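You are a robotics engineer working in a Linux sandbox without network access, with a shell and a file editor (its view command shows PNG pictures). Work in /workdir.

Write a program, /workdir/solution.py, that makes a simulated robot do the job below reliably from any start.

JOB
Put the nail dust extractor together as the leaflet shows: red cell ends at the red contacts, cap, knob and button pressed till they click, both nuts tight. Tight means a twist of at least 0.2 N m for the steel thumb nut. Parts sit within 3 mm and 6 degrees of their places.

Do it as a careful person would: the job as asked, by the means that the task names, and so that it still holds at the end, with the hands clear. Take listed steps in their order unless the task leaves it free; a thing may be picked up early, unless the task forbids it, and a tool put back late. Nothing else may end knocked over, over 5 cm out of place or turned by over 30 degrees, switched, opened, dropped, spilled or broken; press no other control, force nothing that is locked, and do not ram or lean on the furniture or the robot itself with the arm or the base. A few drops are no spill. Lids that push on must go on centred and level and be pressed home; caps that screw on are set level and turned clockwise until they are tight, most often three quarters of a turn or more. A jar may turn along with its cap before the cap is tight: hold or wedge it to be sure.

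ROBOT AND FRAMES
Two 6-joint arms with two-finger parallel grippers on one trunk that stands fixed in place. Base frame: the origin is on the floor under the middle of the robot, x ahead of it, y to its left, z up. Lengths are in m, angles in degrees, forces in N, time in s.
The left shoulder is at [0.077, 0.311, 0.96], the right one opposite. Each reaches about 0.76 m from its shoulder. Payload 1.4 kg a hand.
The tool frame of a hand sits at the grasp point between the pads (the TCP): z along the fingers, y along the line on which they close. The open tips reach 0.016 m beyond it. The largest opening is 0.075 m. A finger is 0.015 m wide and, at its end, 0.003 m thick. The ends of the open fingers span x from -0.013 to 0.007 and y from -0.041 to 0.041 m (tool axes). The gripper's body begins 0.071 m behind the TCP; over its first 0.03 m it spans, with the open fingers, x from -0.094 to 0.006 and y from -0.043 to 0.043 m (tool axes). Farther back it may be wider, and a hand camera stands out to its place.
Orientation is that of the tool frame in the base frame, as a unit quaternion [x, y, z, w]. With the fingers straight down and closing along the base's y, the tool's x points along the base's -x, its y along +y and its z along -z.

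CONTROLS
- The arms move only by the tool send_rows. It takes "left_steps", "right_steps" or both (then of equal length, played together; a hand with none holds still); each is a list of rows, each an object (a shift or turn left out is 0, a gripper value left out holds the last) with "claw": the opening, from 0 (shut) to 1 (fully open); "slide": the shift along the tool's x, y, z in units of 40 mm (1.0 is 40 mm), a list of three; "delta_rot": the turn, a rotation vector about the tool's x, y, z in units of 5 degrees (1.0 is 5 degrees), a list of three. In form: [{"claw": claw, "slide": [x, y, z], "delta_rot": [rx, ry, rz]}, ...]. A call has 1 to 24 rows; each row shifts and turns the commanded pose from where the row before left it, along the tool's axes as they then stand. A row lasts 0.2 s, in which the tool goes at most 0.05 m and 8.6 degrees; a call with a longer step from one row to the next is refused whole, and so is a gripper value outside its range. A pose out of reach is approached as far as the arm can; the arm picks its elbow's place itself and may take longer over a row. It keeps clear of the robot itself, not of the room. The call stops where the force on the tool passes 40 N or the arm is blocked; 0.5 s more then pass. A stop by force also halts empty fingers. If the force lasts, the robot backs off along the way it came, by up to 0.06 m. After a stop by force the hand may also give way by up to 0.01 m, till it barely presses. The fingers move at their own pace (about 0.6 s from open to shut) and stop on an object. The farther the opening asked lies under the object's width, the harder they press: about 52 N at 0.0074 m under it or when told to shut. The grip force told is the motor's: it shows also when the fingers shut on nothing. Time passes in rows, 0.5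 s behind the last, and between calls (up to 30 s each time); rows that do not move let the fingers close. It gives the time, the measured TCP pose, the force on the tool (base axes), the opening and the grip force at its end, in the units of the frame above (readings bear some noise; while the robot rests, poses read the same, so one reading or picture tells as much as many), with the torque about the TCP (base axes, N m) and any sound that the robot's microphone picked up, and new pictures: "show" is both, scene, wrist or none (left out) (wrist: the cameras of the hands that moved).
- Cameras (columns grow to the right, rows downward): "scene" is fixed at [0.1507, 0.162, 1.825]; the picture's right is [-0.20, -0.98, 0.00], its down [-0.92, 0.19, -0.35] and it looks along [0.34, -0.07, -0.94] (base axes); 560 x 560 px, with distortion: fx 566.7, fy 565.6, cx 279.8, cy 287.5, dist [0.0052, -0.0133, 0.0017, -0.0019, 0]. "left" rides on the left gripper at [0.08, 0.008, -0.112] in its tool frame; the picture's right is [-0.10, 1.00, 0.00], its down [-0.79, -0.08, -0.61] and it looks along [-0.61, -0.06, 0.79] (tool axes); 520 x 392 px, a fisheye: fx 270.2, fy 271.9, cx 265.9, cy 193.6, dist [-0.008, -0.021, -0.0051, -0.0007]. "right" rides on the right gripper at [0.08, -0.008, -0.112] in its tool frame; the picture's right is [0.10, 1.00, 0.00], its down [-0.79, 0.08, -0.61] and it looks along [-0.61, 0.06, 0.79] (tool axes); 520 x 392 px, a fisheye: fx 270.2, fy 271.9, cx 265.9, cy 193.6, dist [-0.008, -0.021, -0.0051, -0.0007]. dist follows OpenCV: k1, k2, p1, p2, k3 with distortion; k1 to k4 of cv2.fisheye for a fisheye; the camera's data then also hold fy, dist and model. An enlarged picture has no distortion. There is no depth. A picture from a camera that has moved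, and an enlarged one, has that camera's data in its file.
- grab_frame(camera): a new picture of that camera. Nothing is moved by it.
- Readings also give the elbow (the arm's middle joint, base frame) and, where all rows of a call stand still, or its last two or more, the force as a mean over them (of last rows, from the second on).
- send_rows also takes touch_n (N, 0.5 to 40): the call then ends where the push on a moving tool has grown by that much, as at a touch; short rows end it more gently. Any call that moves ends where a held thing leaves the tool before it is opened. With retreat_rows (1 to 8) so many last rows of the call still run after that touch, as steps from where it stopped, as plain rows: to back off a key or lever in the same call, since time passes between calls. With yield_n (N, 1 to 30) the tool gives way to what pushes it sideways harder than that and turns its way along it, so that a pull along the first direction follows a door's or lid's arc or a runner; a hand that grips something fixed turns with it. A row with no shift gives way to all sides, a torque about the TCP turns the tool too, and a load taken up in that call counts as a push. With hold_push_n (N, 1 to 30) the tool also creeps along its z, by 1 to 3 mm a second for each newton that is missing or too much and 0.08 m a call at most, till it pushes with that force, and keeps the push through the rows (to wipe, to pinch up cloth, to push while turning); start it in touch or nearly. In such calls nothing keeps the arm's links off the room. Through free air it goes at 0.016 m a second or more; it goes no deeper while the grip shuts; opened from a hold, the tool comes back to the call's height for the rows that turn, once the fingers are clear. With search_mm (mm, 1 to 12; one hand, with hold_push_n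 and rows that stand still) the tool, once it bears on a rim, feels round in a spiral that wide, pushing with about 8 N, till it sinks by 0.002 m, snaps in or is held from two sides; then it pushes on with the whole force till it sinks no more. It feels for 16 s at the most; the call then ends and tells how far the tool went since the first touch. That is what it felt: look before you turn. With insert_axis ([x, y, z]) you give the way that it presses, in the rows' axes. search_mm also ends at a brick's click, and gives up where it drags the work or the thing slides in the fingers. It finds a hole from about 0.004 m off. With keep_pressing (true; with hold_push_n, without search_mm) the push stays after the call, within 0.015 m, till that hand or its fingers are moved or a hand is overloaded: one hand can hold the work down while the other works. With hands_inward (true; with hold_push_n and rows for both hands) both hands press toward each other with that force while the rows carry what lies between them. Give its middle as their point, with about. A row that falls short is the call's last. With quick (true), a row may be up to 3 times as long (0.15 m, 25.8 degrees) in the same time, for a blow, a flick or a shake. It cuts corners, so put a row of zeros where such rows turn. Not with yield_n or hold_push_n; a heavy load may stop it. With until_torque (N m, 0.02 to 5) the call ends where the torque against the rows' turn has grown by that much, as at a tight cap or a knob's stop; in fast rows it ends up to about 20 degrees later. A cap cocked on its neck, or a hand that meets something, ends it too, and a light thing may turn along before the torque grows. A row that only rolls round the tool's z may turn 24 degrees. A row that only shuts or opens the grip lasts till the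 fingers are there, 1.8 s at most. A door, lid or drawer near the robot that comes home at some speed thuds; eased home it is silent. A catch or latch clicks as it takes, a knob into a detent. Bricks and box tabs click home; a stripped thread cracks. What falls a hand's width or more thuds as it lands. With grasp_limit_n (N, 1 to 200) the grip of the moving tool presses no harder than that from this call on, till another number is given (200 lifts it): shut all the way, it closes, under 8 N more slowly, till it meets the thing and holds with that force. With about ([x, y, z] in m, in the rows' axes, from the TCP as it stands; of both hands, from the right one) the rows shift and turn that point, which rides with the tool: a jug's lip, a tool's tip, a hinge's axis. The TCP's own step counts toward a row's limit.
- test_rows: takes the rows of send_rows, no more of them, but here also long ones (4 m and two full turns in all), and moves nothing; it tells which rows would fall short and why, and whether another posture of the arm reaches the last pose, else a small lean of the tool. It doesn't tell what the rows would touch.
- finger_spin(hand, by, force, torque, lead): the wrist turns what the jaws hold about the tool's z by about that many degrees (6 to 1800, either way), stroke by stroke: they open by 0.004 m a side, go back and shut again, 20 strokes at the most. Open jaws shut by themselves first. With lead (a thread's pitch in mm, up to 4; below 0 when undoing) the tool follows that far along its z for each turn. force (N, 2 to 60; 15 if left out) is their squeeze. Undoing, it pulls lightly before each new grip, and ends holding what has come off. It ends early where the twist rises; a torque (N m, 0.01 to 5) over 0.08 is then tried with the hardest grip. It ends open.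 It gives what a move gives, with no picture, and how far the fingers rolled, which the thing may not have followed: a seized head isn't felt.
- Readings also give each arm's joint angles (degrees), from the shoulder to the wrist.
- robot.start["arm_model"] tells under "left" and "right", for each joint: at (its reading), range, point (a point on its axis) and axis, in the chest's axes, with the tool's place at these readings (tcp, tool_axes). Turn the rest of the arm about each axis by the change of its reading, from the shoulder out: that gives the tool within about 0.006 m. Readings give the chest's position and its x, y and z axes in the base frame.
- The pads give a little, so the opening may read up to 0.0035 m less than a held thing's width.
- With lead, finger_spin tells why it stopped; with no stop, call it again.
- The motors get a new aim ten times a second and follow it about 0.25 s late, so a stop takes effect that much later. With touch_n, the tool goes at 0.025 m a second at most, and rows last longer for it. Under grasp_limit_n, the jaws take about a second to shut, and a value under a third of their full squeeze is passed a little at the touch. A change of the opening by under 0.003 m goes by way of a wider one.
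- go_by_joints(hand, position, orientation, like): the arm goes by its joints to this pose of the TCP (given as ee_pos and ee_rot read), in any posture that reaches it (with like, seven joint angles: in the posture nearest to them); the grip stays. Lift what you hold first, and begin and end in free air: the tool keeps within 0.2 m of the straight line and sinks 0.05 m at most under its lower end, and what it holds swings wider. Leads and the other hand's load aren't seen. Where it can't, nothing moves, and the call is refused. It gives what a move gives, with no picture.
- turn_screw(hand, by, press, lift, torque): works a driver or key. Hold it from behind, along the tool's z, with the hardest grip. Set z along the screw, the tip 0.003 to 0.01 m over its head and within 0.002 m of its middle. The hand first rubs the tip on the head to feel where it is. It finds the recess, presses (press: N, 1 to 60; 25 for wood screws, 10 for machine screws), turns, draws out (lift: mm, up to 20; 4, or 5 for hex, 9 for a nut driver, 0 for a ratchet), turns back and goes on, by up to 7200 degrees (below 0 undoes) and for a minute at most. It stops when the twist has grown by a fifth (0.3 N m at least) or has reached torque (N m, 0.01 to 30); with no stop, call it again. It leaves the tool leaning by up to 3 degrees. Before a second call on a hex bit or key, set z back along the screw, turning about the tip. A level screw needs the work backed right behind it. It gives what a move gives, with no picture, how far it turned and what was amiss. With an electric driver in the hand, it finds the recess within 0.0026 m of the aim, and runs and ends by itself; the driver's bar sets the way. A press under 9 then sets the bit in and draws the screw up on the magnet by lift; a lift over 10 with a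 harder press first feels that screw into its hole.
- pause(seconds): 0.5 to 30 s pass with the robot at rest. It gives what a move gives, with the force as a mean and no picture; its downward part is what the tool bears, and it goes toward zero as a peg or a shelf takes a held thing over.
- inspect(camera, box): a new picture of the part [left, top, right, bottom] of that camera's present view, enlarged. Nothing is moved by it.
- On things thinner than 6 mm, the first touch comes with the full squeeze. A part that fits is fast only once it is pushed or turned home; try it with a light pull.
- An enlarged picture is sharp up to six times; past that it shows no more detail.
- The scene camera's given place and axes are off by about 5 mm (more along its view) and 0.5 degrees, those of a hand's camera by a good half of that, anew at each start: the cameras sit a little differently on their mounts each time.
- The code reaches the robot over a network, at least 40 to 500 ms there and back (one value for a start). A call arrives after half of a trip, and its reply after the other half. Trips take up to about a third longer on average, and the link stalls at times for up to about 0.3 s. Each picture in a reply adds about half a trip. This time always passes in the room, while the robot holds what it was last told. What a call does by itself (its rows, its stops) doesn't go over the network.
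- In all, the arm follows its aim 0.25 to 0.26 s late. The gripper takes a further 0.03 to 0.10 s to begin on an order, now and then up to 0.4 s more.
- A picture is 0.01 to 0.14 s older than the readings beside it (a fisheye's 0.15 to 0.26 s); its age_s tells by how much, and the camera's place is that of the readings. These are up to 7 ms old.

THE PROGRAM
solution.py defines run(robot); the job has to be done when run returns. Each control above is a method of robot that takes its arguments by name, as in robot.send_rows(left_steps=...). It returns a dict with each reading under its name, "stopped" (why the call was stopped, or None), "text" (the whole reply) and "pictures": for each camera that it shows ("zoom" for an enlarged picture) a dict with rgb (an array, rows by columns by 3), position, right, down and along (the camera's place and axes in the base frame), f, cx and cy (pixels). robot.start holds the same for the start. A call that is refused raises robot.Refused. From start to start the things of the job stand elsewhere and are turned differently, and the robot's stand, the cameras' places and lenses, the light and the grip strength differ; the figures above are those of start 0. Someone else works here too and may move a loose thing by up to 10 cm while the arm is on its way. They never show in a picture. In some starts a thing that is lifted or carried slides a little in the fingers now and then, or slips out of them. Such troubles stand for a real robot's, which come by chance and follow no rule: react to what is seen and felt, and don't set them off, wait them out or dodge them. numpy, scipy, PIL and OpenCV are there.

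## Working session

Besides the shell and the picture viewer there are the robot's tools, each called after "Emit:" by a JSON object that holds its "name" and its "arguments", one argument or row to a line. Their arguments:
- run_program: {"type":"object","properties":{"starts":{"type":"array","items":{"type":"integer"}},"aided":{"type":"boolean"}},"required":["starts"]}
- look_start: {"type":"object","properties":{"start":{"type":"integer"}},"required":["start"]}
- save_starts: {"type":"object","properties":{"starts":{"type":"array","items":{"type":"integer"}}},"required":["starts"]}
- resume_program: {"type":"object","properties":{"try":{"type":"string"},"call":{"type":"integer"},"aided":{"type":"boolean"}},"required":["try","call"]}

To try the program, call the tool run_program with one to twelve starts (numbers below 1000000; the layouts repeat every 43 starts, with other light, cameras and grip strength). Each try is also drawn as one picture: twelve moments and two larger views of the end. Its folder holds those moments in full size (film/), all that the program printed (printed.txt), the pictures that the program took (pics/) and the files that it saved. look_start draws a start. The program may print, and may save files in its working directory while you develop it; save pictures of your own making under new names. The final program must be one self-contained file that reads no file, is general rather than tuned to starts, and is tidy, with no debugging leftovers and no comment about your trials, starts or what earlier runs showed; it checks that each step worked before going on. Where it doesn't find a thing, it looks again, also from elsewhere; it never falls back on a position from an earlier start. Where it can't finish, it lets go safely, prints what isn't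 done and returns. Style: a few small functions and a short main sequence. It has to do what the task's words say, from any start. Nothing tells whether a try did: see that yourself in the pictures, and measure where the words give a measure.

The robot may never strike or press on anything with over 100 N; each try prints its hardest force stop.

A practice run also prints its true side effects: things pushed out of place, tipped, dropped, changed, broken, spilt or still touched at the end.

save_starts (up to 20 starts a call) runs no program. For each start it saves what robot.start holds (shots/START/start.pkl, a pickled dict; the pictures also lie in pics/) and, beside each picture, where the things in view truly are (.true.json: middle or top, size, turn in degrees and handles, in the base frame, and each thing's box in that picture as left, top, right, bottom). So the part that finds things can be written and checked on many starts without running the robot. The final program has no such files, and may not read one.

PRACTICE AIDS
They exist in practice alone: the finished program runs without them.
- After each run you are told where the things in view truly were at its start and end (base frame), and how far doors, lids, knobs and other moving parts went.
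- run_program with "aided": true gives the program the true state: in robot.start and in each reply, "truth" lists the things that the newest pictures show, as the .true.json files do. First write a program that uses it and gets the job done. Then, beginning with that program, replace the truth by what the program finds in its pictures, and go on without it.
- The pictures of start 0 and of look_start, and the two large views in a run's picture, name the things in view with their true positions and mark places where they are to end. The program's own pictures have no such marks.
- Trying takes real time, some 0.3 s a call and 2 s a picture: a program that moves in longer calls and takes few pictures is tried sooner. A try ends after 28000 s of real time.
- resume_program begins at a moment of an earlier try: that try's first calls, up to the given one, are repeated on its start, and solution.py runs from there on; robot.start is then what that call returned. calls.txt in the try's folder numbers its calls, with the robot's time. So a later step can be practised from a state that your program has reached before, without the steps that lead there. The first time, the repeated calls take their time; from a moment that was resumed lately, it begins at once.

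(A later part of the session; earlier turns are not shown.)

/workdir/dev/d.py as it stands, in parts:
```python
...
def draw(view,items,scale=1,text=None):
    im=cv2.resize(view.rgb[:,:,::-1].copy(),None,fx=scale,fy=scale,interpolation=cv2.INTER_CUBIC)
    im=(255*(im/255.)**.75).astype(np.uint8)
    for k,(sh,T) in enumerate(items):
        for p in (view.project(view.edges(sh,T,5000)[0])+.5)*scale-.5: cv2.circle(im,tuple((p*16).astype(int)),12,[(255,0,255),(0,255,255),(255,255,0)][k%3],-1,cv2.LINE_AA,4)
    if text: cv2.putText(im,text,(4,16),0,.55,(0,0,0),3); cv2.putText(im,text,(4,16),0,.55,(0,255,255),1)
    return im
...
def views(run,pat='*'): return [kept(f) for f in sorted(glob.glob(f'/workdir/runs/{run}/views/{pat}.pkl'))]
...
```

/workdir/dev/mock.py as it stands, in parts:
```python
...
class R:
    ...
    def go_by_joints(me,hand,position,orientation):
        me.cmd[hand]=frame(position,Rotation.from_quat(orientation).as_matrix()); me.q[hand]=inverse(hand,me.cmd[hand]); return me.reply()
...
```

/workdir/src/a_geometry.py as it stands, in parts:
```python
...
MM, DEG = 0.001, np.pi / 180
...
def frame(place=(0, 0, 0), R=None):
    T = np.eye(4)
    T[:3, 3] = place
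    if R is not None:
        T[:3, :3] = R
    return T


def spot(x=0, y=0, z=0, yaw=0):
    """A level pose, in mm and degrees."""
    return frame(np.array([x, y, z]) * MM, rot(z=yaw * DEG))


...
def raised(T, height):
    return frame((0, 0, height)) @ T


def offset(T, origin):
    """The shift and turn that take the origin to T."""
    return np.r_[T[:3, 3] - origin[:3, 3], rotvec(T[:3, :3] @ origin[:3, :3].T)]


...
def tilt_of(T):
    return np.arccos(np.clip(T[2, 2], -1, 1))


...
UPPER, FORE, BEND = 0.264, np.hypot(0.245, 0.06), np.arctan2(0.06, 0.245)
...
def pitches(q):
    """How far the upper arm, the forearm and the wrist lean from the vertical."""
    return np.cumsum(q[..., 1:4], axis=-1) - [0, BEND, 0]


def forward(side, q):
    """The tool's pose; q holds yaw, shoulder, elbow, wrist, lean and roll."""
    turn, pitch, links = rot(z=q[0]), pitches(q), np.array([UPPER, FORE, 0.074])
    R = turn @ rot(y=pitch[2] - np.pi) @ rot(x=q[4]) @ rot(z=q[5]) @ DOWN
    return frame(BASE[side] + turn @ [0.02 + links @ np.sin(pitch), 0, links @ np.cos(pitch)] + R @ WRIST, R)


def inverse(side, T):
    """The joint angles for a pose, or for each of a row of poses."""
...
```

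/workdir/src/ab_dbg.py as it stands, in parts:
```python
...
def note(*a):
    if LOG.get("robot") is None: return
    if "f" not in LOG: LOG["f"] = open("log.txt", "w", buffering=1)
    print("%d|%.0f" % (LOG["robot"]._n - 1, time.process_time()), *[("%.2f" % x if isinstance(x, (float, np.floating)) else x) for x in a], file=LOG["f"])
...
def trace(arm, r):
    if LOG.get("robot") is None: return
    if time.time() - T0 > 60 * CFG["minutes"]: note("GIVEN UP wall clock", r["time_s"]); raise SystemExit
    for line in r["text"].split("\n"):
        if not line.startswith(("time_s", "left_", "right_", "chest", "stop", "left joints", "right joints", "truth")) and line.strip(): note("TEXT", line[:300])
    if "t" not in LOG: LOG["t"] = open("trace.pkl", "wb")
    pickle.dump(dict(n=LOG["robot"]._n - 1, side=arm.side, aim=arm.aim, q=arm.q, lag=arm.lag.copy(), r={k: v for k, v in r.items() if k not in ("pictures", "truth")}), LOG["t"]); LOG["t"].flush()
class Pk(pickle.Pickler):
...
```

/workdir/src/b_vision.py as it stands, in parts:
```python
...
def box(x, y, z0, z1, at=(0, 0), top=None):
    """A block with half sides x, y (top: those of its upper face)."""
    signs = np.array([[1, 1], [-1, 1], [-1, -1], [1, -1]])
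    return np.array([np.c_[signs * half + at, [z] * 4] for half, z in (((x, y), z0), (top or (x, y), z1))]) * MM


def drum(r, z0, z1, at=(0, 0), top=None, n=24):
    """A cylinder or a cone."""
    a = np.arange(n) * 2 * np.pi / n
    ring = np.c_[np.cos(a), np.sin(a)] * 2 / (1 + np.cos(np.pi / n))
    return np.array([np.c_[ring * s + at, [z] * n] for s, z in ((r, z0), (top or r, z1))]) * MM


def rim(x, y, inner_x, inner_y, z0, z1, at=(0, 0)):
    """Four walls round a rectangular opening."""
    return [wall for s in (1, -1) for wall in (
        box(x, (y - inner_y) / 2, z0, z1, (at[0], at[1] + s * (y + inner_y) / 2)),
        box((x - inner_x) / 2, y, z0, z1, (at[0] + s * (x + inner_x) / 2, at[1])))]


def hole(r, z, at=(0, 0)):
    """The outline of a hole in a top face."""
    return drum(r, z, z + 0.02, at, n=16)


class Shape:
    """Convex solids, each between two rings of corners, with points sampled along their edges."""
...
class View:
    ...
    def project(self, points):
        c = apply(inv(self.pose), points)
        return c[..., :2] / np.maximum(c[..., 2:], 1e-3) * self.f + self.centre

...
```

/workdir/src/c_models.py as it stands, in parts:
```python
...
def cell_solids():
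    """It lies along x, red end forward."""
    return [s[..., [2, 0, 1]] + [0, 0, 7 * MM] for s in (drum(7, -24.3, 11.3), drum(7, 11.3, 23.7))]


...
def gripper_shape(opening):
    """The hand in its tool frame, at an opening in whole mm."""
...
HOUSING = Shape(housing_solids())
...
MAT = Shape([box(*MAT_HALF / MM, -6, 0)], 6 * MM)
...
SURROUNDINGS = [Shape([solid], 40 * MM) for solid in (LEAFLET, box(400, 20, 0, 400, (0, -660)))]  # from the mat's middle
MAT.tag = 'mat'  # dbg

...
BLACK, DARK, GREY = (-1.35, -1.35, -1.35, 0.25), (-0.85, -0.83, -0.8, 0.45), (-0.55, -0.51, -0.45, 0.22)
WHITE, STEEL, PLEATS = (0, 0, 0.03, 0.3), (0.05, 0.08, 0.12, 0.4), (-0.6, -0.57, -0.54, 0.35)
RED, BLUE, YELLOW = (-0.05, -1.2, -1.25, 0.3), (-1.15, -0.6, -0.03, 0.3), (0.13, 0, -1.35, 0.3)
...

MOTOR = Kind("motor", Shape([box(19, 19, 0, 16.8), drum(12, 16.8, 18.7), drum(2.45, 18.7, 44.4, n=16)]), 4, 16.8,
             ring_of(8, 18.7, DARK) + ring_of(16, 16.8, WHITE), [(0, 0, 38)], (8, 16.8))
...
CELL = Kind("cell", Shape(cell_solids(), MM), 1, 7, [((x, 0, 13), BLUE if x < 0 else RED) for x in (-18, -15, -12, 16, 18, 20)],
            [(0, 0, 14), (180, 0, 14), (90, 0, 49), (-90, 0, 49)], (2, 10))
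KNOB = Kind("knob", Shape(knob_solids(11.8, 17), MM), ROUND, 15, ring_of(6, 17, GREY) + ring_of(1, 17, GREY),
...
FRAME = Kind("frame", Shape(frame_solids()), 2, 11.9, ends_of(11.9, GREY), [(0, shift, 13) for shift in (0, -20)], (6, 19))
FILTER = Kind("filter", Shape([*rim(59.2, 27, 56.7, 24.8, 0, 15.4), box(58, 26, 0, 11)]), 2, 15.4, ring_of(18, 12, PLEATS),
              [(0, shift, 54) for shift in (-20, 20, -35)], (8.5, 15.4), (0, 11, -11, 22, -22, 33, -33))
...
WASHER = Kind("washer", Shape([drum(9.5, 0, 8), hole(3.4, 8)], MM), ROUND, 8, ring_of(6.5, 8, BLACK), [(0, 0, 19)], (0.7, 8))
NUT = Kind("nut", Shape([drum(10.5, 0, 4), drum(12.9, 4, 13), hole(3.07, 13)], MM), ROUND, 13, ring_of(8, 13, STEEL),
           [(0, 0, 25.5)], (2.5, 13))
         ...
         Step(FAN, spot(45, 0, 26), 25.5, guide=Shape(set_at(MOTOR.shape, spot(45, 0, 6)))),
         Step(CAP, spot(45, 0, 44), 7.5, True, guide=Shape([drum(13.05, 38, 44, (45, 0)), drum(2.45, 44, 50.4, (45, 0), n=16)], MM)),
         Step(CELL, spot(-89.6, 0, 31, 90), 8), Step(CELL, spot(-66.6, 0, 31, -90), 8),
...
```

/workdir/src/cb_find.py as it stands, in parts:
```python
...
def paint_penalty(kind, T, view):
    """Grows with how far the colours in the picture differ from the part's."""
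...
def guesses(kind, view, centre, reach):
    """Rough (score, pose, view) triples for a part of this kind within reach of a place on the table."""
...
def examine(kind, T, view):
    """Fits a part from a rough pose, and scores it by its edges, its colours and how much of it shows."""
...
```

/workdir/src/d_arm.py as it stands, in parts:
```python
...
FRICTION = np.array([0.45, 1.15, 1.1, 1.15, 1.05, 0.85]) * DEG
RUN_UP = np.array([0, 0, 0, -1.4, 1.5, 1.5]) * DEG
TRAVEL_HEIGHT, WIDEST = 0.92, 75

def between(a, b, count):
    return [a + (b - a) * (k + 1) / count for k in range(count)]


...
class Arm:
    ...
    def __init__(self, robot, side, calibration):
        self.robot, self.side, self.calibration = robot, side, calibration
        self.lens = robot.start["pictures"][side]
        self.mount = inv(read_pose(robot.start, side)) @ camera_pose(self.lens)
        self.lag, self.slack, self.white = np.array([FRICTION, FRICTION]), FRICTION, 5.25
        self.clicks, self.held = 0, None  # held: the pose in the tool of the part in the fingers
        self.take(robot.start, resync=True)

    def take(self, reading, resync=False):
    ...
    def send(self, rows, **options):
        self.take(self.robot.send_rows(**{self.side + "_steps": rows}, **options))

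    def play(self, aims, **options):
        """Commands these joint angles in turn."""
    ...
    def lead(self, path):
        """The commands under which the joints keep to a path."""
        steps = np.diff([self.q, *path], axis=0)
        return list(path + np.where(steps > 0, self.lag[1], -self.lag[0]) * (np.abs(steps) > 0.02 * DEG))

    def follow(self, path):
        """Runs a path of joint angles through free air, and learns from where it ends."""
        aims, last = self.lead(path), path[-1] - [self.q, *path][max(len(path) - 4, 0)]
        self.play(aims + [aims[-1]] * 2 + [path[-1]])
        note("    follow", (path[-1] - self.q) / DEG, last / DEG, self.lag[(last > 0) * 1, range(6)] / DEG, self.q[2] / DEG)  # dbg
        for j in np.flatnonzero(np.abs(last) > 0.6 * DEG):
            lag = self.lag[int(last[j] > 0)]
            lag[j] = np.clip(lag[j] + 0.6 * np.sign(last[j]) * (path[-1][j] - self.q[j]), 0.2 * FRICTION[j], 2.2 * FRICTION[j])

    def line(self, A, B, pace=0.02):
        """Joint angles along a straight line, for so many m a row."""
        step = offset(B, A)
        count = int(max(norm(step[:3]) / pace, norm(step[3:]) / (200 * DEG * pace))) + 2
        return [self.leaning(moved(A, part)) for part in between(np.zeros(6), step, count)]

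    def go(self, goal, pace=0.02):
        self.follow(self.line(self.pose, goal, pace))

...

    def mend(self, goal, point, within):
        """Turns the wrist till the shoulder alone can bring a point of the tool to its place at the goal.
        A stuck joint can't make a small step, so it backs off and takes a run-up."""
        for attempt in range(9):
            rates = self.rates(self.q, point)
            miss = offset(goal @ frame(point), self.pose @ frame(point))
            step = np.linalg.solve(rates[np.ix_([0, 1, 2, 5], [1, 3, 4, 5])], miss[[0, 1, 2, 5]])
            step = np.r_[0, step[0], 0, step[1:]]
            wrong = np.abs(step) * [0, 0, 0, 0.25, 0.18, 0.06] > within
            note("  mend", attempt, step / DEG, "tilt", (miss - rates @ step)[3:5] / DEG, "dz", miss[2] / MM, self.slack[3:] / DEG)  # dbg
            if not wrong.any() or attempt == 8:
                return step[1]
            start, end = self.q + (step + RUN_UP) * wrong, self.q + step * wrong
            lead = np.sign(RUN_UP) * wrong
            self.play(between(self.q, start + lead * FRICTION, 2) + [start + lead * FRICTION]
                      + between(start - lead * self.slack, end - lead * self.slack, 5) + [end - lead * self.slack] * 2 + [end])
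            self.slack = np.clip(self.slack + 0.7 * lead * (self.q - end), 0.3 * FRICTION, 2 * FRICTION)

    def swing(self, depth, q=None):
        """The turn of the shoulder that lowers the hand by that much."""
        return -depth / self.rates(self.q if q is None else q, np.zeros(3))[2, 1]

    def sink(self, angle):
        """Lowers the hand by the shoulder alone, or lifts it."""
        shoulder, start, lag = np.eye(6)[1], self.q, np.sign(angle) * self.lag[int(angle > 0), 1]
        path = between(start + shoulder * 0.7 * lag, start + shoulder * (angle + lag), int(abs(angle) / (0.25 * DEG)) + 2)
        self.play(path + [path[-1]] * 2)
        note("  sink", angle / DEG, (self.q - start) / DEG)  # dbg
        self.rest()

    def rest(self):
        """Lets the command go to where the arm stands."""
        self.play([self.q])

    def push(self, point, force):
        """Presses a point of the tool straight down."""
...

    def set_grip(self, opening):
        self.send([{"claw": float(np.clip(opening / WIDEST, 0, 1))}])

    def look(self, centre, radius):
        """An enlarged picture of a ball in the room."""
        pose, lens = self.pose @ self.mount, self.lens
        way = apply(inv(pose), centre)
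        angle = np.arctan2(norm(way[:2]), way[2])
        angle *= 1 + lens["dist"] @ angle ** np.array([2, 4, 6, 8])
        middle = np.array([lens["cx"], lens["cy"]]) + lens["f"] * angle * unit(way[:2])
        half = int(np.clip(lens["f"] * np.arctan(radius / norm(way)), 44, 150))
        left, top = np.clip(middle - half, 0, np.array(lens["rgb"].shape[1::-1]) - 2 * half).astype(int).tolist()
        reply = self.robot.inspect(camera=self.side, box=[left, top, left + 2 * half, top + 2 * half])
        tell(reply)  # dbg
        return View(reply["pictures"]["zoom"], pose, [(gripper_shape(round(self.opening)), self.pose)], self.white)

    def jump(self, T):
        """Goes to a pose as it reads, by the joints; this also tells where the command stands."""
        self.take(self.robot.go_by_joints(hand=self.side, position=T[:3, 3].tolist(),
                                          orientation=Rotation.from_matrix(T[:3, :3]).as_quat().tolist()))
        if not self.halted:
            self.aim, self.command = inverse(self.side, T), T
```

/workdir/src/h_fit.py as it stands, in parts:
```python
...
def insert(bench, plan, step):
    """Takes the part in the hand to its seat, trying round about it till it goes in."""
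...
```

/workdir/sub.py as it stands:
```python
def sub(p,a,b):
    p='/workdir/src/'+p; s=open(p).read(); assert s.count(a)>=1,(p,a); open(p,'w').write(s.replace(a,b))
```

```bash
cd /workdir; cat src/i_nut.py src/z_main.py; cat dev/mock.py; nproc; free -g
```

```text
# ---------------------------------------------------------------- the nuts

class Strokes(Holds):
    """The holds on a nut from which the hand can turn it clockwise."""

    def runs(self, way):
        """The options for a way to hold it, each with the degrees through which the hand can turn from there."""
        options, hold = list(self.options(way)), hold_pose(self.kind, *way[1:])
        limit = min([cost for cost, _, _ in options], default=0) + 2.5
        turns = {round(yaw_of(inv(self.pose) @ option[1] @ inv(hold)) / DEG / 15) % ROUND: option
                 for option in options if option[0] < limit}
        for turn, option in turns.items():
            yield option, 15 * next(k for k in range(ROUND) if k == 12 or (turn - k - 1) % ROUND not in turns)

    def best(self, way):
        if way not in self.known:
            self.known[way] = min(((cost + 120 / span, T, opening) for (cost, T, opening), span in self.runs(way) if span),
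                                  key=lambda option: option[0], default=(np.inf, None, None))
        return self.known[way]

    def longest(self, arm):
        """The tool's pose at the start of the best stroke, and its angle."""
        runs = [(span - 20 * cost - abs(way[2]) / 3, T, span) for way in self.ways if way[0] is arm and self.floor(way) < 6
                for (cost, T, _), span in self.runs(way)]
        return max(runs, key=lambda run: run[0])[1:]


def arc(arm, start, centre, angle, pace):
    """Joint angles that turn the tool about an upright axis for as long as it can follow, by pace degrees a row."""
    path = []
    for yaw in between(0, angle, int(abs(angle) / pace) + 1):
        q, spare = arm.joints(frame(centre) @ spot(yaw=yaw) @ frame(-centre) @ start)
        if spare < 2 * DEG:
            break
        path.append(q)
    return path


def twist(arm, angle, press, pace=7.5):
    """Turns the nut in the fingers clockwise; True if it resists."""
    point = arm.held[:3, 3]
    path = arc(arm, arm.pose, apply(arm.pose, point), -angle, pace)
    aims = [aim - press * arm.rates(q, point)[2] / STIFFNESS for aim, q in zip(arm.lead(path), path)]
    before, moment = arm.pose @ arm.held, arm.reading[arm.side + "_moment"]  # dbg
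    try:
        arm.play(aims + aims[-1:], until_torque=0.25)
    except Trouble:
        pass
    note("  twist", angle, len(path), offset(arm.pose @ arm.held, before) * U, "lag", (path[-1] - arm.q) / DEG, "M", moment, arm.reading[arm.side + "_moment"], "F", arm.reading[arm.side + "_contact_force"], arm.opening)  # dbg
    tight = bool(arm.halted)
    arm.rest()
    return tight


def screw_on(bench, plan, step, seat, angle):
    arm, kind = plan.arm, NUT
    S = int(os.getcwd().split("start")[-1])
    arm.sink(angle + arm.swing(3.5 * MM))
    note("   at", offset(arm.pose @ arm.held, seat) * U)
    arm.push(arm.held[:3, 3], 5)
    note("   at", offset(arm.pose @ arm.held, seat) * U)
    study_hold(bench, arm, kind)
    note("   at", offset(arm.pose @ arm.held, seat) * U)
    strokes = Strokes(bench, plan.part, bench.housing @ step.seat, seated=True)
    way = (arm, NUT.grips[0], round(180 - tilt_of(plan.hold) / DEG) * int(np.sign(plan.hold[2, 0] + 1e-9)))
    first = max([span for way in strokes.ways if way[0] is arm and np.allclose(hold_pose(NUT, *way[1:]), plan.hold)
                 for (_, T, _), span in strokes.runs(way) if np.allclose(T, plan.put, atol=0.05)], default=45)
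    start, span = strokes.longest(arm)
    hold = inv(bench.housing @ step.seat) @ start
    note("strokes", first, span, 180 - tilt_of(start) / DEG)
    arm.send([{"claw": 0}], grasp_limit_n=15)
    twist(arm, first, 4)
    note("   at", offset(arm.pose @ arm.held, seat) * U)
    height, stops = (arm.pose @ arm.held - seat)[2, 3], 0
    for stroke in range(30):
        nut = arm.pose @ arm.held
        arm.set_grip(46)
        arm.held = None
        goal = raised(bench.housing @ step.seat, height) @ hold
        back = offset(goal, arm.pose)[5] / DEG % 360
        arm.follow(arc(arm, arm.pose, nut[:3, 3], back if back < 300 else back - 360, 8)[:-2] + [arm.leaning(goal)] * 2)
        housing = study_housing(bench, arm, (kind.shape, nut))
        seat = housing @ step.seat
        seen = refine(arm, kind, [raised(seat, height + dz * MM) for dz in (0, -3, 3, -6)], spread([1.5, 1.5, 3], 2), [(bench.shape, housing)], "nut")
        height = (seen.pose - seat)[2, 3] if seen.support > 0.35 else height
        note("stroke", stroke, "height", height / MM, offset(seen.pose, seat) * U, "hand", offset(arm.pose, raised(seat, height) @ hold) * U)
        if stops >= 3:
            break
        nut = raised(seat, height)
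        arm.held = inv(arm.pose) @ nut
        arm.set_grip(0)
        arm.held[1, 3] = 0
        note("closed", arm.opening, arm.reading[arm.side + "_grasp_force"], arm.reading[arm.side + "_contact_force"])
        if arm.opening < 18:
            raise SystemExit
        if stops:
            arm.send([{"claw": 0}], grasp_limit_n=(15, 15, 25)[stops])
            for k in range(6):
                before = arm.pose
                aims = arm.lead(arc(arm, arm.pose, apply(arm.pose, arm.held[:3, 3]), -(1 + k), 1))
                arm.play(aims + aims[-1:] * 2)
                note("  probe", k + 1, offset(arm.pose, before) * U, "lag", (arm.aim - arm.q) / DEG, "M", arm.reading[arm.side + "_moment"], "F", arm.reading[arm.side + "_contact_force"], arm.opening)
            arm.rest()
            stops += 1
        else:
            stops += twist(arm, span, 3 if stroke < 3 or S % 2 else 0)
    arm.send([{"claw": 46 / 75}], grasp_limit_n=200)
    let_go(arm, 46)
    bench.add(step, step.seat)
# ---------------------------------------------------------------- the job

def next_move(bench, step):
    """The handiest move that takes a part to the step's seat, or to where it can be taken there from."""
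    if not any(part.kind is step.kind for part in bench.loose):
        take_stock(bench)
    parts = [part for part in bench.loose if part.kind is step.kind]
    if not parts:
        raise Trouble(f"no {step.kind.name} is found")
    goal = (Strokes if step.kind is NUT else Holds)(bench, parts[0], raised(bench.housing @ step.seat, step.drop * MM), seated=True)
    sources = [Holds(bench, part, part.pose) for part in parts]
    plan = min((plan_move(source, goal) for source in sources), key=lambda p: p.cost)
    if plan.cost > 7:
        plan = min([plan] + [plan_rest(source, goal) for source in sources], key=lambda p: p.cost)
    if plan.cost > 16:
        plan = min([plan] + [plan_shove(bench, part) for part in parts], key=lambda p: p.cost)
    if plan.cost == np.inf:
        raise Trouble(f"the {step.kind.name} cannot be taken")
    note("plan", step.kind.name, plan.arm.side, plan.action, "cost", plan.cost, "tilt", 180 - tilt_of(plan.hold) / DEG, plan.width, plan.opening, plan.release, (plan.arm.joints(plan.pick)[0] / DEG).round(), (plan.arm.joints(plan.put)[0] / DEG).round())  # dbg
    return plan


def carry_out(bench, plan, step):
    arm = plan.arm
    bench.make_room(arm)
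    if not close_in(bench, plan):
        return
    if plan.action == "shove":
        return shove(plan)
    grasp(bench, plan)
    if plan.action == "rest":
        return put_down(bench, plan, plan.put @ inv(plan.hold), plan.release)
    insert(bench, plan, step)
    if step.kind is NUT:
        return
    left = arm.pose @ arm.held
    let_go(arm, plan.release)
    check_seat(bench, plan, step, left)


def recover(bench, plan):
    """After a mishap the part goes back to where it lay, if it is still in the hand."""
    arm = plan.arm
    arm.send([{}] * 2)
    if arm.held is not None and abs(arm.opening - plan.width) < 5:
        put_down(bench, plan, plan.part.pose, plan.opening)
    else:
        let_go(arm, max(plan.opening, arm.opening))


def do_step(bench, step):
    note("=====", step.kind.name); checkpoint(bench, step)  # dbg
    for _ in range(12):
        plan = next_move(bench, step)
        try:
            carry_out(bench, plan, step)
        except Trouble as trouble:
            note("TROUBLE", trouble)  # dbg
            recover(bench, plan)
        if step in bench.placed:
            return
    raise Trouble(f"the {step.kind.name} could not be fitted")


def run(robot):
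    LOG["robot"] = robot  # dbg
    try:  # dbg
        bench = resumed(robot)  # dbg
        if bench is None:  # dbg
            bench = Bench(robot)
            set_up(bench)
        for step in STEPS:
            if step not in bench.placed and wanted(step):
                try: do_step(bench, step)  # dbg
                except Trouble as t: note("GIVEN UP", t); break  # dbg
        note("DONE")  # dbg
    except SystemExit: pass  # dbg
    except Exception: import traceback; note(traceback.format_exc()[-1500:]); print("EXC")  # dbg
"""mock.py layout [kinds]: runs the job on ideal kinematics with blind vision, to catch Python errors"""
import os,shutil
from q1 import *
import solution as S
s=int(sys.argv[1]); d=f'/tmp/mock_start{s}'; shutil.rmtree(d,ignore_errors=True); os.makedirs(d); os.chdir(d)
class R:
    class Refused(Exception): pass
    def __init__(me):
        me.start=pickle.load(open(f'/workdir/shots/{s}/start.pkl','rb')); me._n=0; me.t=0; me.width=0; me.tw=0
        me.q={k:read_joints(me.start,k) for k in SIGN}; me.cmd={k:read_pose(me.start,k) for k in SIGN}; me.w={k:75 for k in SIGN}
    def reply(me,stopped=None):
        me._n+=1; me.t+=.8; r=dict(time_s=me.t,stopped=stopped,text='heard: snap'*(me._n%2))
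        for k,g in SIGN.items():
            q=me.q[k]/DEG; T=forward(k,me.q[k])
            r.update({k+'_ee_pos':T[:3,3],k+'_ee_rot':Rotation.from_matrix(T[:3,:3]).as_quat(),k+'_joint angles':[-g*q[0],q[1],0,q[2],q[3],90+g*q[4],g*q[5]],k+'_grip_width':me.w[k]*MM,k+'_contact_force':[0,0,0],k+'_moment':[0,0,0],k+'_grasp_force':0})
        return r
    def send_rows(me,left_steps=None,right_steps=None,**o):
        stop=None
        for k,rows in (('left',left_steps),('right',right_steps)):
            if rows is not None: assert 1<=len(rows)<=24,len(rows)
            for row in rows or []:
                a,b=np.array(row.get('slide',[0]*3))*.04,np.array(row.get('delta_rot',[0.]*3))*5*DEG; me.t+=.2
                assert norm(a)<=.05 and norm(b)<=8.6*DEG,row
                me.cmd[k]=me.cmd[k]@frame(a,rot(*b)); c=inverse(k,me.cmd[k]); me.q[k]=np.clip(me.q[k],c-FRICTION,c+FRICTION)
                if 'claw' in row: me.w[k]=max(row['claw']*75,me.width if me.cmd[k][2,3]<.885 else 0); me.t+=.6
            if rows and 'until_torque' in o:
                me.tw+=1
                if me.tw%6>3: stop='the torque has grown'; me.cmd[k]=forward(k,me.q[k])
        return me.reply(stop)
    def go_by_joints(me,hand,position,orientation):
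        me.cmd[hand]=frame(position,Rotation.from_quat(orientation).as_matrix()); me.q[hand]=inverse(hand,me.cmd[hand]); return me.reply()
    def inspect(me,camera,box):
        me._n+=1; me.t+=.4; assert box[2]>box[0]>=0
        return dict(pictures=dict(zoom=dict(rgb=np.zeros((8,8,3),np.uint8),f=1000,cx=4,cy=4)))
robot=R()
def set_up(b):
    f=fake(s); b.calibration.housing,b.calibration.errors,b.mat,b.loose=f.calibration.housing,f.calibration.errors,f.mat,f.loose
    b.loose.append(Part(NUT,next(free_spots(b,Part(NUT,np.eye(4))))))
S.set_up=set_up
S.fit=lambda shape,start,*a,**k: Fit(start,.7,spread(.2,.1))
S.refit=lambda shape,start,*a,**k: Fit(start,.7,spread(.2,.1))
S.guesses=lambda *a,**k: []
S.best_parts=lambda kind,found,*a,**k: [Part(kind,f[1],.7) for f in found[:1]]
S.keep=lambda *a,**k: None
g=S.grasp
def grasp(bench,plan): robot.width=plan.width-1.2; return g(bench,plan)
S.grasp=grasp
if sys.argv[2:]: S.CFG[s]=sys.argv[2:]
else: S.CFG.pop(s,None)
S.run(robot)
print(s,'sim %.0f s'%robot.t,robot._n,'calls, cpu %.0f'%time.process_time()); os.system("grep -E 'TROUBLE|GIVEN|DONE|no checkpoint' log.txt | head; grep -B4 -E '^[A-Za-z_.]*(Error|Exception)' log.txt")
2
               total        used        free      shared  buff/cache   available
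Mem:               3           0           3           0           0           3
Swap:              0           0           0
```

```bash
cd /workdir; cat sub.py build.py; cat dev/la2.py | head -30; cat dev/q1.py; cat dev/f1.py; cat dev/d.py; cat dev/sm.sh dev/L.sh
```

```text
def sub(p,a,b):
    p='/workdir/src/'+p; s=open(p).read(); assert s.count(a)>=1,(p,a); open(p,'w').write(s.replace(a,b))
import glob,sys,re
final=sys.argv[1:]==['final']
text='\n\n\n'.join(open(f).read().strip('\n') for f in sorted(glob.glob('/workdir/src/*.py')) if not(final and 'dbg' in f))+'\n'
if final: text=re.sub(r'\n{4,}','\n\n\n',''.join(l for l in text.splitlines(True) if not l.rstrip().endswith('# dbg')))
open('/workdir/solution.py','w').write(text); compile(text,'s','exec'); print(text.count('\n'),'lines')
from la import *
def rob(X,y):
    w=np.ones(len(y))
    for _ in range(15):
        c=np.linalg.lstsq(X*w[:,None],y*w,rcond=None)[0]; r=y-X@c; w=1/np.sqrt(1+(r/.3)**2)
    return c,r
mad=lambda r:1.48*np.median(np.abs(r-np.median(r)))
reach=P@[.264,.252,.074]
for j in range(6):
    for sg in (-1,1):
        m=(last[:,j]*sg>.6)&(q[:,2]>45)&(np.abs(err).max(1)<3)
        X=np.c_[np.ones(m.sum()),P[m]] if j in(1,2,3) else np.ones((m.sum(),1))
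        c,r=rob(X,real[m,j]); per=np.array([np.median(r[S[m]==s]) if (S[m]==s).sum()>5 else np.nan for s in range(24)])
        r2=r-np.nan_to_num(per)[S[m]]
        c2,r3=rob(np.c_[np.ones(m.sum()),reach[m]],real[m,j]); c3,r4=rob(np.c_[np.ones(m.sum()),reach[m],np.minimum(np.abs(last[m,j]),8)],real[m,j])
        print(j,sg,m.sum(),c,'mad now %.2f model %.2f per-arm sd %.2f left %.2f'%(mad(err[m,j]),mad(r),np.nanstd(per),mad(r2)),'| reach',c2,'%.2f'%mad(r3),'| speed',c3,'%.2f'%mad(r4))
k=[k for k in SK if k[3]>.3 and k[2][2]>42]; X=np.array([[1,np.sin(pitches(x[2]*DEG))@[.264,.252,.074]] for x in k]); y=np.array([x[5]+x[3]-x[4][1] for x in k]); s=np.array([x[0]*2+x[1] for x in k])
c,r=rob(X,y); per={i:np.median(r[s==i]) for i in set(s) if (s==i).sum()>4}; print('sink',c,mad(r),np.array(list(per.values())),mad(r-[per.get(i,0) for i in s])); print(np.percentile(reach,[5,50,95]))
from tr import *
from lay import layout
from types import SimpleNamespace as NS
def fake(s,seed=0):
    st=pickle.load(open(f'/workdir/shots/{s}/start.pkl','rb')); b=Bench(NS(start=st)); h,P=layout(s)
    b.calibration.housing=spot(h['centre'][0]*1e3,h['centre'][1]*1e3,746,h['yaw']+90)
    pic=st['pictures']['scene']; v=View(pic,camera_pose(pic)); b.mat=spot_mat(v,b.housing); b.mat[:3,:3]=rot(z=yaw_of(b.mat)); b.mat[2,3]=MAT_TOP
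    rng=np.random.default_rng(s*100+seed)
    for side in SIGN: b.calibration.errors[side][:6]=rng.normal(0,1.8*DEG,6)
    for t in P:
        if t['name'] in NAMES:
            k=NAMES[t['name']]; c=np.array(t['centre'])*1e3
            T=spot(c[0],c[1],c[2]-t['size'][2]*500,t['yaw']+(0 if k is CELL else 90))
            lv=b.level(apply(T,k.shape.points*[.9,.9,0])); T[2,3]=lv.max()
            b.loose.append(Part(k,T))
    return b
if __name__=='__main__':
  for s in map(int,sys.argv[1:]):
    b=fake(s); out=[]; t0=time.process_time()
    for step in STEPS:
        if not any(p.kind is step.kind for p in b.loose): b.loose.append(Part(step.kind,next(free_spots(b,Part(step.kind,np.eye(4))))))
        tag=''; t1=time.process_time()
        for k in range(6):
            try: pl=next_move(b,step)
            except Trouble: tag+=' FAIL'; b.loose.remove([p for p in b.loose if p.kind is step.kind][0]); break
            tag+=' %s%.0f%s%d'%(pl.action[:2],pl.cost,pl.arm.side[0],round(180-tilt_of(pl.pick)/DEG))
            if pl.action=='seat': b.loose.remove(pl.part); break
            pl.part.pose=pl.end if pl.action=='shove' else pl.put@inv(pl.hold)
        if k or pl.cost>4 or 'FAIL' in tag: out.append('%s:%s(%.0fs)'%(step.kind.name[:3],tag,time.process_time()-t1))
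        b.add(step,step.seat)
    print(s,'%.0fs'%(time.process_time()-t0),' | '.join(out),flush=True)
from tr import *
for run in sys.argv[1:]:
    V=views(run,'0[012]?_survey'); t0=time.process_time(); H=V[-1]['housing']
    for half in (V[:len(V)//2],V[len(V)//2:]):
        w=np.median([np.log(np.percentile(v['view'].smooth,90,axis=(0,1))) for v in half],0)
        for v in half: v['view'].white=w; v['view'].blockers=v['view'].blockers[:1]+[(HOUSING,H)]
    h,P=truth(run); shift=H[:2,3]-h['centre'][:2]; taken=[(HOUSING,H)]; line=''
    for k in KINDS:
        n=sum(st.kind is k for st in STEPS)
        ps=best_parts(k,[g for v in V for g in guesses(k,v['view'],np.r_[v['centre'][:2],.744],.19)],taken,n+1,4+4*n)
        taken+=[(k.shape,p.pose) for p in ps[:n]]
        def tag(p):
            d,nn=min((norm(p.place[:2]-shift-t['centre'][:2]),kk.name) for kk,t in P)
            return '' if nn==k.name and d<.012 else (nn[:2] if d<.04 else '?')
        line+='%s '%k.name[:3]+','.join('%d%s'%(p.score*100,tag(p)) for p in ps)+' '
    print(run[4:],'%.0fs'%(time.process_time()-t0),line,flush=True)
import sys,pickle,time,json,glob; sys.path.insert(0,'/workdir'); sys.path.insert(0,'/workdir/dev')
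from solution import *
from mont import mont
np.set_printoptions(precision=2,suppress=True,linewidth=200)
U=np.array([1e3]*3+[1/DEG]*3)
def draw(view,items,scale=1,text=None):
    im=cv2.resize(view.rgb[:,:,::-1].copy(),None,fx=scale,fy=scale,interpolation=cv2.INTER_CUBIC)
    im=(255*(im/255.)**.75).astype(np.uint8)
    for k,(sh,T) in enumerate(items):
        for p in (view.project(view.edges(sh,T,5000)[0])+.5)*scale-.5: cv2.circle(im,tuple((p*16).astype(int)),12,[(255,0,255),(0,255,255),(255,255,0)][k%3],-1,cv2.LINE_AA,4)
    if text: cv2.putText(im,text,(4,16),0,.55,(0,0,0),3); cv2.putText(im,text,(4,16),0,.55,(0,255,255),1)
    return im
def load(run,name='data'): return pickle.load(open(f'/workdir/runs/{run}/{name}.pkl','rb'))
import solution as _S
_C={}
def _sol(x):
    k=(len(x),float(x[-1].sum()))
    if k not in _C: _C[k]=Shape(x); _C[k].tag='assembly'
    return _C[k]
def shape_of(tag):
    if tag is None: return None
    if isinstance(tag,tuple): return gripper_shape(tag[1]) if tag[0]=='gripper' else STEPS[tag[1]].guide if tag[0]=='guide' else _sol(tag[1])
    if tag=='mat': return MAT
    return {'housing':HOUSING,'fingers':OPEN_FINGERS}.get(tag) or [k for k in _S.KINDS if k.name==tag][0].shape
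def kept(path):
    path=path[:-4] if path[-4]=='.' else path
    d=pickle.load(open(path+'.pkl','rb')); pic=dict(rgb=cv2.imread(path+'.png')[:,:,::-1].copy(),f=d['f'],cx=d['c'][0],cy=d['c'][1])
    d['view']=View(pic,d['pose'],[(shape_of(t),T) for t,T in d['blockers']]); d['items']=[(shape_of(t),T) for t,T in d['items']]; d['name']=path.split('/')[-3][4:]+' '+path.split('/')[-1]
    return d
def views(run,pat='*'): return [kept(f) for f in sorted(glob.glob(f'/workdir/runs/{run}/views/{pat}.pkl'))]
def traces(run):
    f=open(f'/workdir/runs/{run}/trace.pkl','rb'); out=[]
    while True:
        try: out.append(pickle.load(f))
        except EOFError: return out
#!/bin/bash
# sm.sh run [from-regex] [n]: summary of a run
grep -E "=====|TROUBLE|GIVEN|plan |stock|STOP|Error|nudge|DONE" /workdir/runs/$1/log.txt | sed -n "/${2:-.}/,\$p" | sed -E 's/^([0-9]+)\|[0-9]+ +/\1 /; s/ +/ /g; s/\[ /[/g; s/\.0,/,/g; s/\. / /g' | cut -c1-${W:-110} | head -${3:-60}
L () 
{ 
    grep -E "^[0-9]+\|" runs/$1/log.txt | awk -F'|' -v a=$2 -v b=$3 '$1>=a && $1<=b' | grep -vE "kept|follow|stock|mend|checkpoint|${4:-zzz}" | sed -E 's/^([0-9]+)\|[0-9]+ +/\1 /; s/ +/ /g; s/\[ /[/g; s/ sd \[.*//' | cut -c1-${W:-110}
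}
```

```bash
cd /workdir; cp -r src src_016; cat > /tmp/e1.py <<'EOF'
from sub import sub
# ---- arm
sub('d_arm.py','''def between(a, b, count):''','''def lag(q, way):
    """By how much each joint trails its command while it turns that way."""
    reach = np.sin(pitches(q)) @ [UPPER, FORE, 0.074]
    falling, rising = [0.6, 0.2 + 4.6 * reach, 1.3, 1.35, 1.22, 0.95], [0.6, 0.4 + 2.8 * reach, 0.85, 1.3, 1.22, 0.95]
    return np.where(way > 0, rising, falling) * np.sign(way) * DEG


def between(a, b, count):''')
sub('d_arm.py','''        self.lag, self.slack, self.white = np.array([FRICTION, FRICTION]), FRICTION, 5.25
''','''        self.slack, self.white = FRICTION, 5.25
''')
sub('d_arm.py','''        steps = np.diff([self.q, *path], axis=0)
        return list(path + np.where(steps > 0, self.lag[1], -self.lag[0]) * (np.abs(steps) > 0.02 * DEG))
''','''        return [q + lag(q, step * (np.abs(step) > 0.02 * DEG)) for q, step in zip(path, np.diff([self.q, *path], axis=0))]
''')
s=open('/workdir/src/d_arm.py').read()
a=s.index('    def follow(self'); b=s.index('    def line(self')
s=s[:a]+'''    def follow(self, path):
        """Runs a path of joint angles through free air."""
        last = path[-1] - [self.q, *path][max(len(path) - 4, 0)]  # dbg
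        aims = self.lead(path)
        self.play(aims + [aims[-1]] * 2 + [path[-1]])
        note("    follow", (path[-1] - self.q) / DEG, last / DEG, np.abs(lag(path[-1], last)) / DEG, self.q[2] / DEG)  # dbg

'''+s[b:]
a=s.index('    def mend(self'); b=s.index('    def rest(self')
s=s[:a]+'''    def mend(self, goal, point, within):
        """Turns the wrist till the shoulder alone can bring a point of the tool to its place at the goal, and
        gives that turn of the shoulder. A stuck joint can't make a small step, so it backs off for a run-up."""
        for attempt in range(10):
            rates = self.rates(self.q, point)
            miss = offset(goal @ frame(point), self.pose @ frame(point))
            step = np.linalg.solve(rates[np.ix_([0, 1, 2, 5], [1, 3, 4, 5])], miss[[0, 1, 2, 5]])
            step = np.r_[0, step[0], 0, step[1:]]
            wrong = np.abs(step) * [0, 0, 0, 0.25, 0.18, 0.06] > within * max(1, attempt / 3)
            note("  mend", attempt, step / DEG, "tilt", (miss - rates @ step)[3:5] / DEG, "dz", miss[2] / MM, self.slack[3:] / DEG)  # dbg
            if not wrong.any() or attempt == 9:
                return step[1]
            gap = -max(miss[2], step[1] * rates[2, 1])
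            if gap < 2.5 * MM:
                self.sink(self.swing(gap - 7 * MM))
                continue
            start, end = self.q + (step + RUN_UP) * wrong, self.q + step * wrong
            lead = np.sign(RUN_UP) * wrong
            self.play(between(self.q, start + lead * FRICTION, 2) + [start + lead * FRICTION]
                      + between(start - lead * self.slack, end - lead * self.slack, 5) + [end - lead * self.slack] * 2 + [end])
            self.slack = np.clip(self.slack + 0.7 * lead * (self.q - end), 0.3 * FRICTION, 2 * FRICTION)

    def swing(self, depth, q=None):
        """The turn of the shoulder that lowers the hand by that much."""
        return -depth / self.rates(self.q if q is None else q, np.zeros(3))[2, 1]

    def sink(self, angle):
        """Lowers the hand by the shoulder alone, or lifts it."""
        start, turn = self.q, np.eye(6)[1] * angle
        path = between(start + 0.7 * lag(start, turn), start + turn + lag(start, turn), int(abs(angle) / (0.25 * DEG)) + 2)
        self.play(path + [path[-1]] * 2)
        note("  sink", angle / DEG, (self.q - start) / DEG)  # dbg
        self.rest()

'''+s[b:]
a=s.index('    def jump(self')
s=s[:a]+'''    def jump(self, T):
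        """Goes to a pose as it reads, by the joints; this also tells where the command stands."""
        try:
            self.take(self.robot.go_by_joints(hand=self.side, position=T[:3, 3].tolist(),
                                              orientation=Rotation.from_matrix(T[:3, :3]).as_quat().tolist()))
        except self.robot.Refused:
            note("jump refused")  # dbg
            return
        if not self.halted:
            self.aim, self.command = inverse(self.side, T), T

    def withdraw(self, height):
        """Lifts the hand straight up."""
        self.go(raised(self.pose, height), 0.008)
        self.jump(forward(self.side, self.q))
'''
s=s.replace('''    def set_grip(self, opening):
        self.send([{"claw": float(np.clip(opening / WIDEST, 0, 1))}])''','''    def set_grip(self, opening, **options):
        self.send([{"claw": float(np.clip(opening / WIDEST, 0, 1))}], **options)''')
s=s.replace('''pose, [(gripper_shape(round(self.opening)), self.pose)], self.white)''','''pose, [(gripper_shape(round(self.opening)), self.pose), (DECK, spot())], self.white)''')
open('/workdir/src/d_arm.py','w').write(s)
sub('ab_dbg.py',', lag=arm.lag.copy()','')
# ---- models
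sub('c_models.py','''MAT.tag = 'mat'  # dbg''','''DECK = Shape([box(150, 440, 775, 858, (16, 0))], 40 * MM)  # of the robot, in the base frame
MAT.tag, DECK.tag = 'mat', 'deck'  # dbg''')
sub('c_models.py','drum(7, -24.3, 11.3), drum(7, 11.3, 23.7)','drum(7, -24.5, 11.3), drum(7, 11.3, 23.6)')
sub('c_models.py','drum(2.45, 18.7, 44.4, n=16)','drum(2.45, 18.7, 44.1, n=16)')
sub('c_models.py','drum(2.45, 44, 50.4, (45, 0), n=16)','drum(2.45, 44, 50.1, (45, 0), n=16)')
sub('c_models.py','rim(59.2, 27, 56.7, 24.8, 0, 15.4)','rim(59.1, 27, 56.7, 24.8, 0, 15.3)')
sub('c_models.py','drum(10.5, 0, 4), drum(12.9, 4, 13), hole(3.07, 13)','drum(10.5, 0, 3.8), drum(12.8, 3.8, 13), hole(3.3, 13)')
sub('c_models.py','[(0, 0, 14), (180, 0, 14), (90, 0, 49), (-90, 0, 49)]','[(0, 0, 14), (180, 0, 14), *product((90, -90), (0, 5, -5), [49])]')
sub('c_models.py','(0.05, 0.08, 0.12, 0.4)','(-0.15, -0.12, -0.08, 0.55)')
EOF
python /tmp/e1.py; sed -i "s/    if tag=='mat': return MAT/    if tag in('mat','deck'): return MAT if tag=='mat' else DECK/" dev/d.py; python build.py; cd dev; python f1.py 016_start7 016_start10 016_start9 016_start0 016_start1 016_start3 016_start8 016_start11; cat tr.py | head -30
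```

```text
1812 lines
start7 23s fra 64 gri 68 fil 74,62 wri 61,43? fan 68 mot 64 cel 60,57 cap 61 but 71 was 68,68,54? kno 66 nut 76 
start10 24s fra 66 gri 70 fil 77,72fi,52? wri 59,42? fan 59 mot 68 cel 64,50 cap 77 but 52 was 68wa,63wa kno 69 nut 78,76? 
start9 24s fra 65 gri 68 fil 70,55,53? wri 71,46? fan 67 mot 63 cel 62,61 cap 68 but 70 was 72,71,44kn kno 67 nut 77?,77 
start0 23s fra 65 gri 70 fil 72,72,53? wri 61 fan 68 mot 67,46? cel 62,61 cap 67 but 66 was 72,64 kno 67,51nu nut 71,70? 
start1 22s fra 64 gri 70 fil 74,74,50? wri 65 fan 70 mot 66 cel 63,60 cap 70 but 75 was 72,66 kno 67 nut 77?,76 
start3 23s fra 66 gri 69 fil 75,67,47? wri 68 fan 67 mot 63 cel 68,64 cap 70 but 75 was 71,67 kno 67 nut 77,76?,43? 
start8 23s fra 62 gri 70 fil 73,70,51? wri 66 fan 69 mot 68,46? cel 65,63 cap 75 but 68 was 73,72 kno 68 nut 77,74? 
start11 31s fra 64fr gri 71 fil 72fi,72fi,59? wri 66wr,46wa fan 70 mot 66 cel 62,61 cap 73 but 70 was 69,60 kno 68 nut 77?,76 
from d import *
NAMES={'fan motor':MOTOR,'fan wheel':FAN,'battery cell':CELL,'wrist rest':REST,'filter frame':FRAME,'pleated filter':FILTER,'copper grille':GRILLE,'rubber washer':WASHER,'yellow fan cap':CAP,'speed knob':KNOB,'power button':BUTTON,'steel thumb nut':NUT}
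def truth(run):
    from lay import layout
    h,P=layout(int(run.split('start')[1])%43)
    return h,[(NAMES[t['name']],t) for t in P if t['name'] in NAMES]
```

```bash
cd /workdir/dev; cat > /tmp/n7.py <<'EOF'
import sys; sys.path.insert(0,'/workdir/dev')
from tr import *
run='016_start7'
V=views(run,'0[012]?_survey'); H=V[-1]['housing']
for half in (V[:len(V)//2],V[len(V)//2:]):
    w=np.median([np.log(np.percentile(v['view'].smooth,90,axis=(0,1))) for v in half],0)
    for v in half: v['view'].white=w; v['view'].blockers=v['view'].blockers[:1]+[(HOUSING,H)]
G=sorted([g for v in V for g in guesses(NUT,v['view'],np.r_[v['centre'][:2],.744],.19)],key=lambda g:-g[0])[:16]
ims=[]
for sc,T,view in G:
    p=examine(NUT,T,view); print('%.2f'%sc,(T[:3,3]*1e3).round(),'%.2f'%p.score,'pen %.2f'%paint_penalty(NUT,p.pose,view), '%.0f'%(tilt_of(p.pose)/DEG))
    u,v=view.project(T[:3,3][None])[0].astype(int); im=draw(view,[(NUT.shape,p.pose)]); im=cv2.copyMakeBorder(im,50,50,50,50,0)[v:v+100,u:u+100]
    ims.append(cv2.resize(im,(200,200)))
cv2.imwrite('/tmp/m.png',np.vstack([np.hstack(ims[:8]),np.hstack(ims[8:])]))
EOF
python /tmp/n7.py; grep -a "TRUTH.*nut" ../runs/016_start7/log.txt | head -3 | cut -c1-150; grep -a stock ../runs/016_start7/log.txt | cut -c1-50,400-900
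```

```text
0.86 [ 410. -132.  744.] 0.77 pen 0.00 13
0.73 [ 414. -127.  744.] 0.61 pen 0.05 6
0.72 [377. 393. 744.] 0.60 pen 0.00 4
0.65 [295.   1. 744.] 0.45 pen 0.02 9
0.62 [301.   4. 744.] 0.57 pen 0.08 13
0.55 [384. 196. 744.] 0.57 pen 0.00 8
0.53 [280.  59. 744.] 0.28 pen 0.19 8
0.52 [ 408. -131.  744.] 0.70 pen 0.01 13
0.52 [286. -73. 744.] 0.38 pen 0.04 4
0.51 [284. -82. 744.] 0.33 pen 0.02 5
0.47 [281.  66. 744.] 0.38 pen 0.04 4
0.45 [300.   1. 744.] 0.50 pen 0.17 13
0.44 [285. -64. 744.] 0.21 pen 0.10 2
0.43 [484. 171. 744.] 0.31 pen 0.02 9
0.42 [335. 373. 744.] 0.43 pen 0.00 2
0.42 [277.  75. 744.] 0.22 pen 0.14 9
6|2 TRUTH steel thumb nut (0.406, -0.123, 0.752) 147.00 0 
252|49 TRUTH steel thumb nut (0.388, -0.089, 0.752) 141.00 0 
267|51 TRUTH steel thumb nut (0.51, 0.107, 0.876) -158.00 1 
52|23 stock [('frame', [543.0, 242.0, 746.0], np.f0, -189.0, 746.0], np.float64(0.6)), ('cell', [350.0, -189.0, 746.0], np.float64(0.57)), ('cap', [435.0, 197.0, 743.0], np.float64(0.62)), ('button', [331.0, 237.0, 744.0], np.float64(0.72)), ('washer', [290.0, -72.0, 742.0], np.float64(0.68)), ('washer', [281.0, 65.0, 746.0], np.float64(0.68)), ('knob', [388.0, 199.0, 738.0], np.float64(0.66)), ('nut', [412.0, -128.0, 739.0], np.float64(0.77))]
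479|86 stock [('filter', [600.0, 450.0, 739.0], np 195.0, 745.0], np.float64(0.67)), ('button', [337.0, 234.0, 744.0], np.float64(0.7)), ('knob', [391.0, 196.0, 736.0], np.float64(0.68))]
```

View /tmp/m.png

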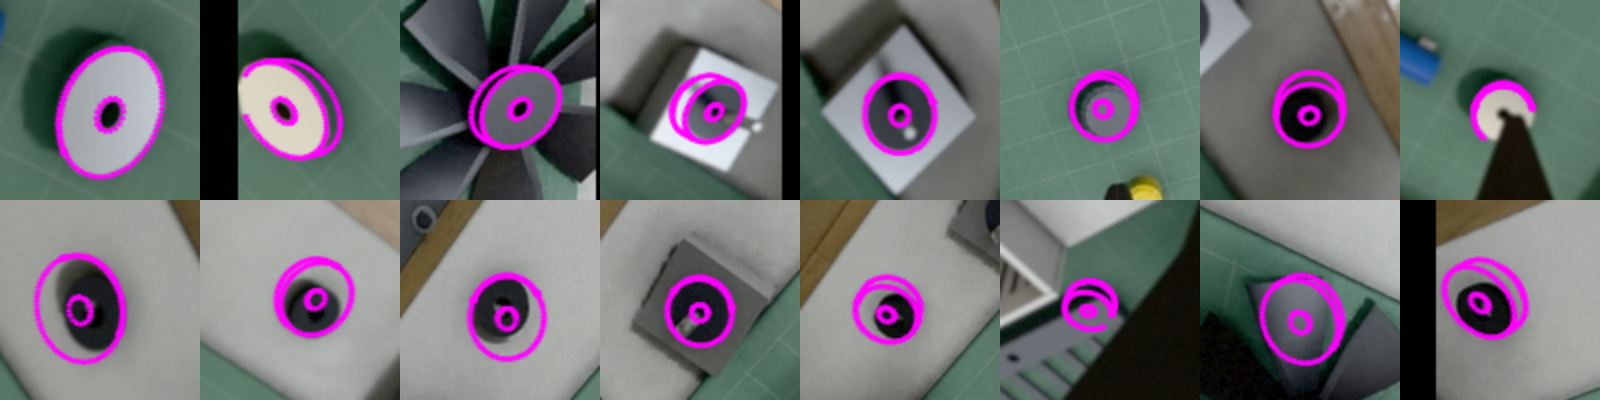

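```bash
cd /workdir/dev; cat > /tmp/n7b.py <<'EOF'
import sys; sys.path.insert(0,'/workdir/dev')
from tr import *
run='016_start7'
V=views(run,'0[012]?_survey')
ims=[cv2.resize(draw(v['view'],[],text=str((v['centre']*1e3).round())),(390,390)) for v in V]
ims+=[ims[0]*0]*(12-len(ims))
cv2.imwrite('/tmp/m.png',np.vstack([np.hstack(ims[i:i+4]) for i in (0,4,8)]))
EOF
python /tmp/n7b.py
```

```text
(no output)
```

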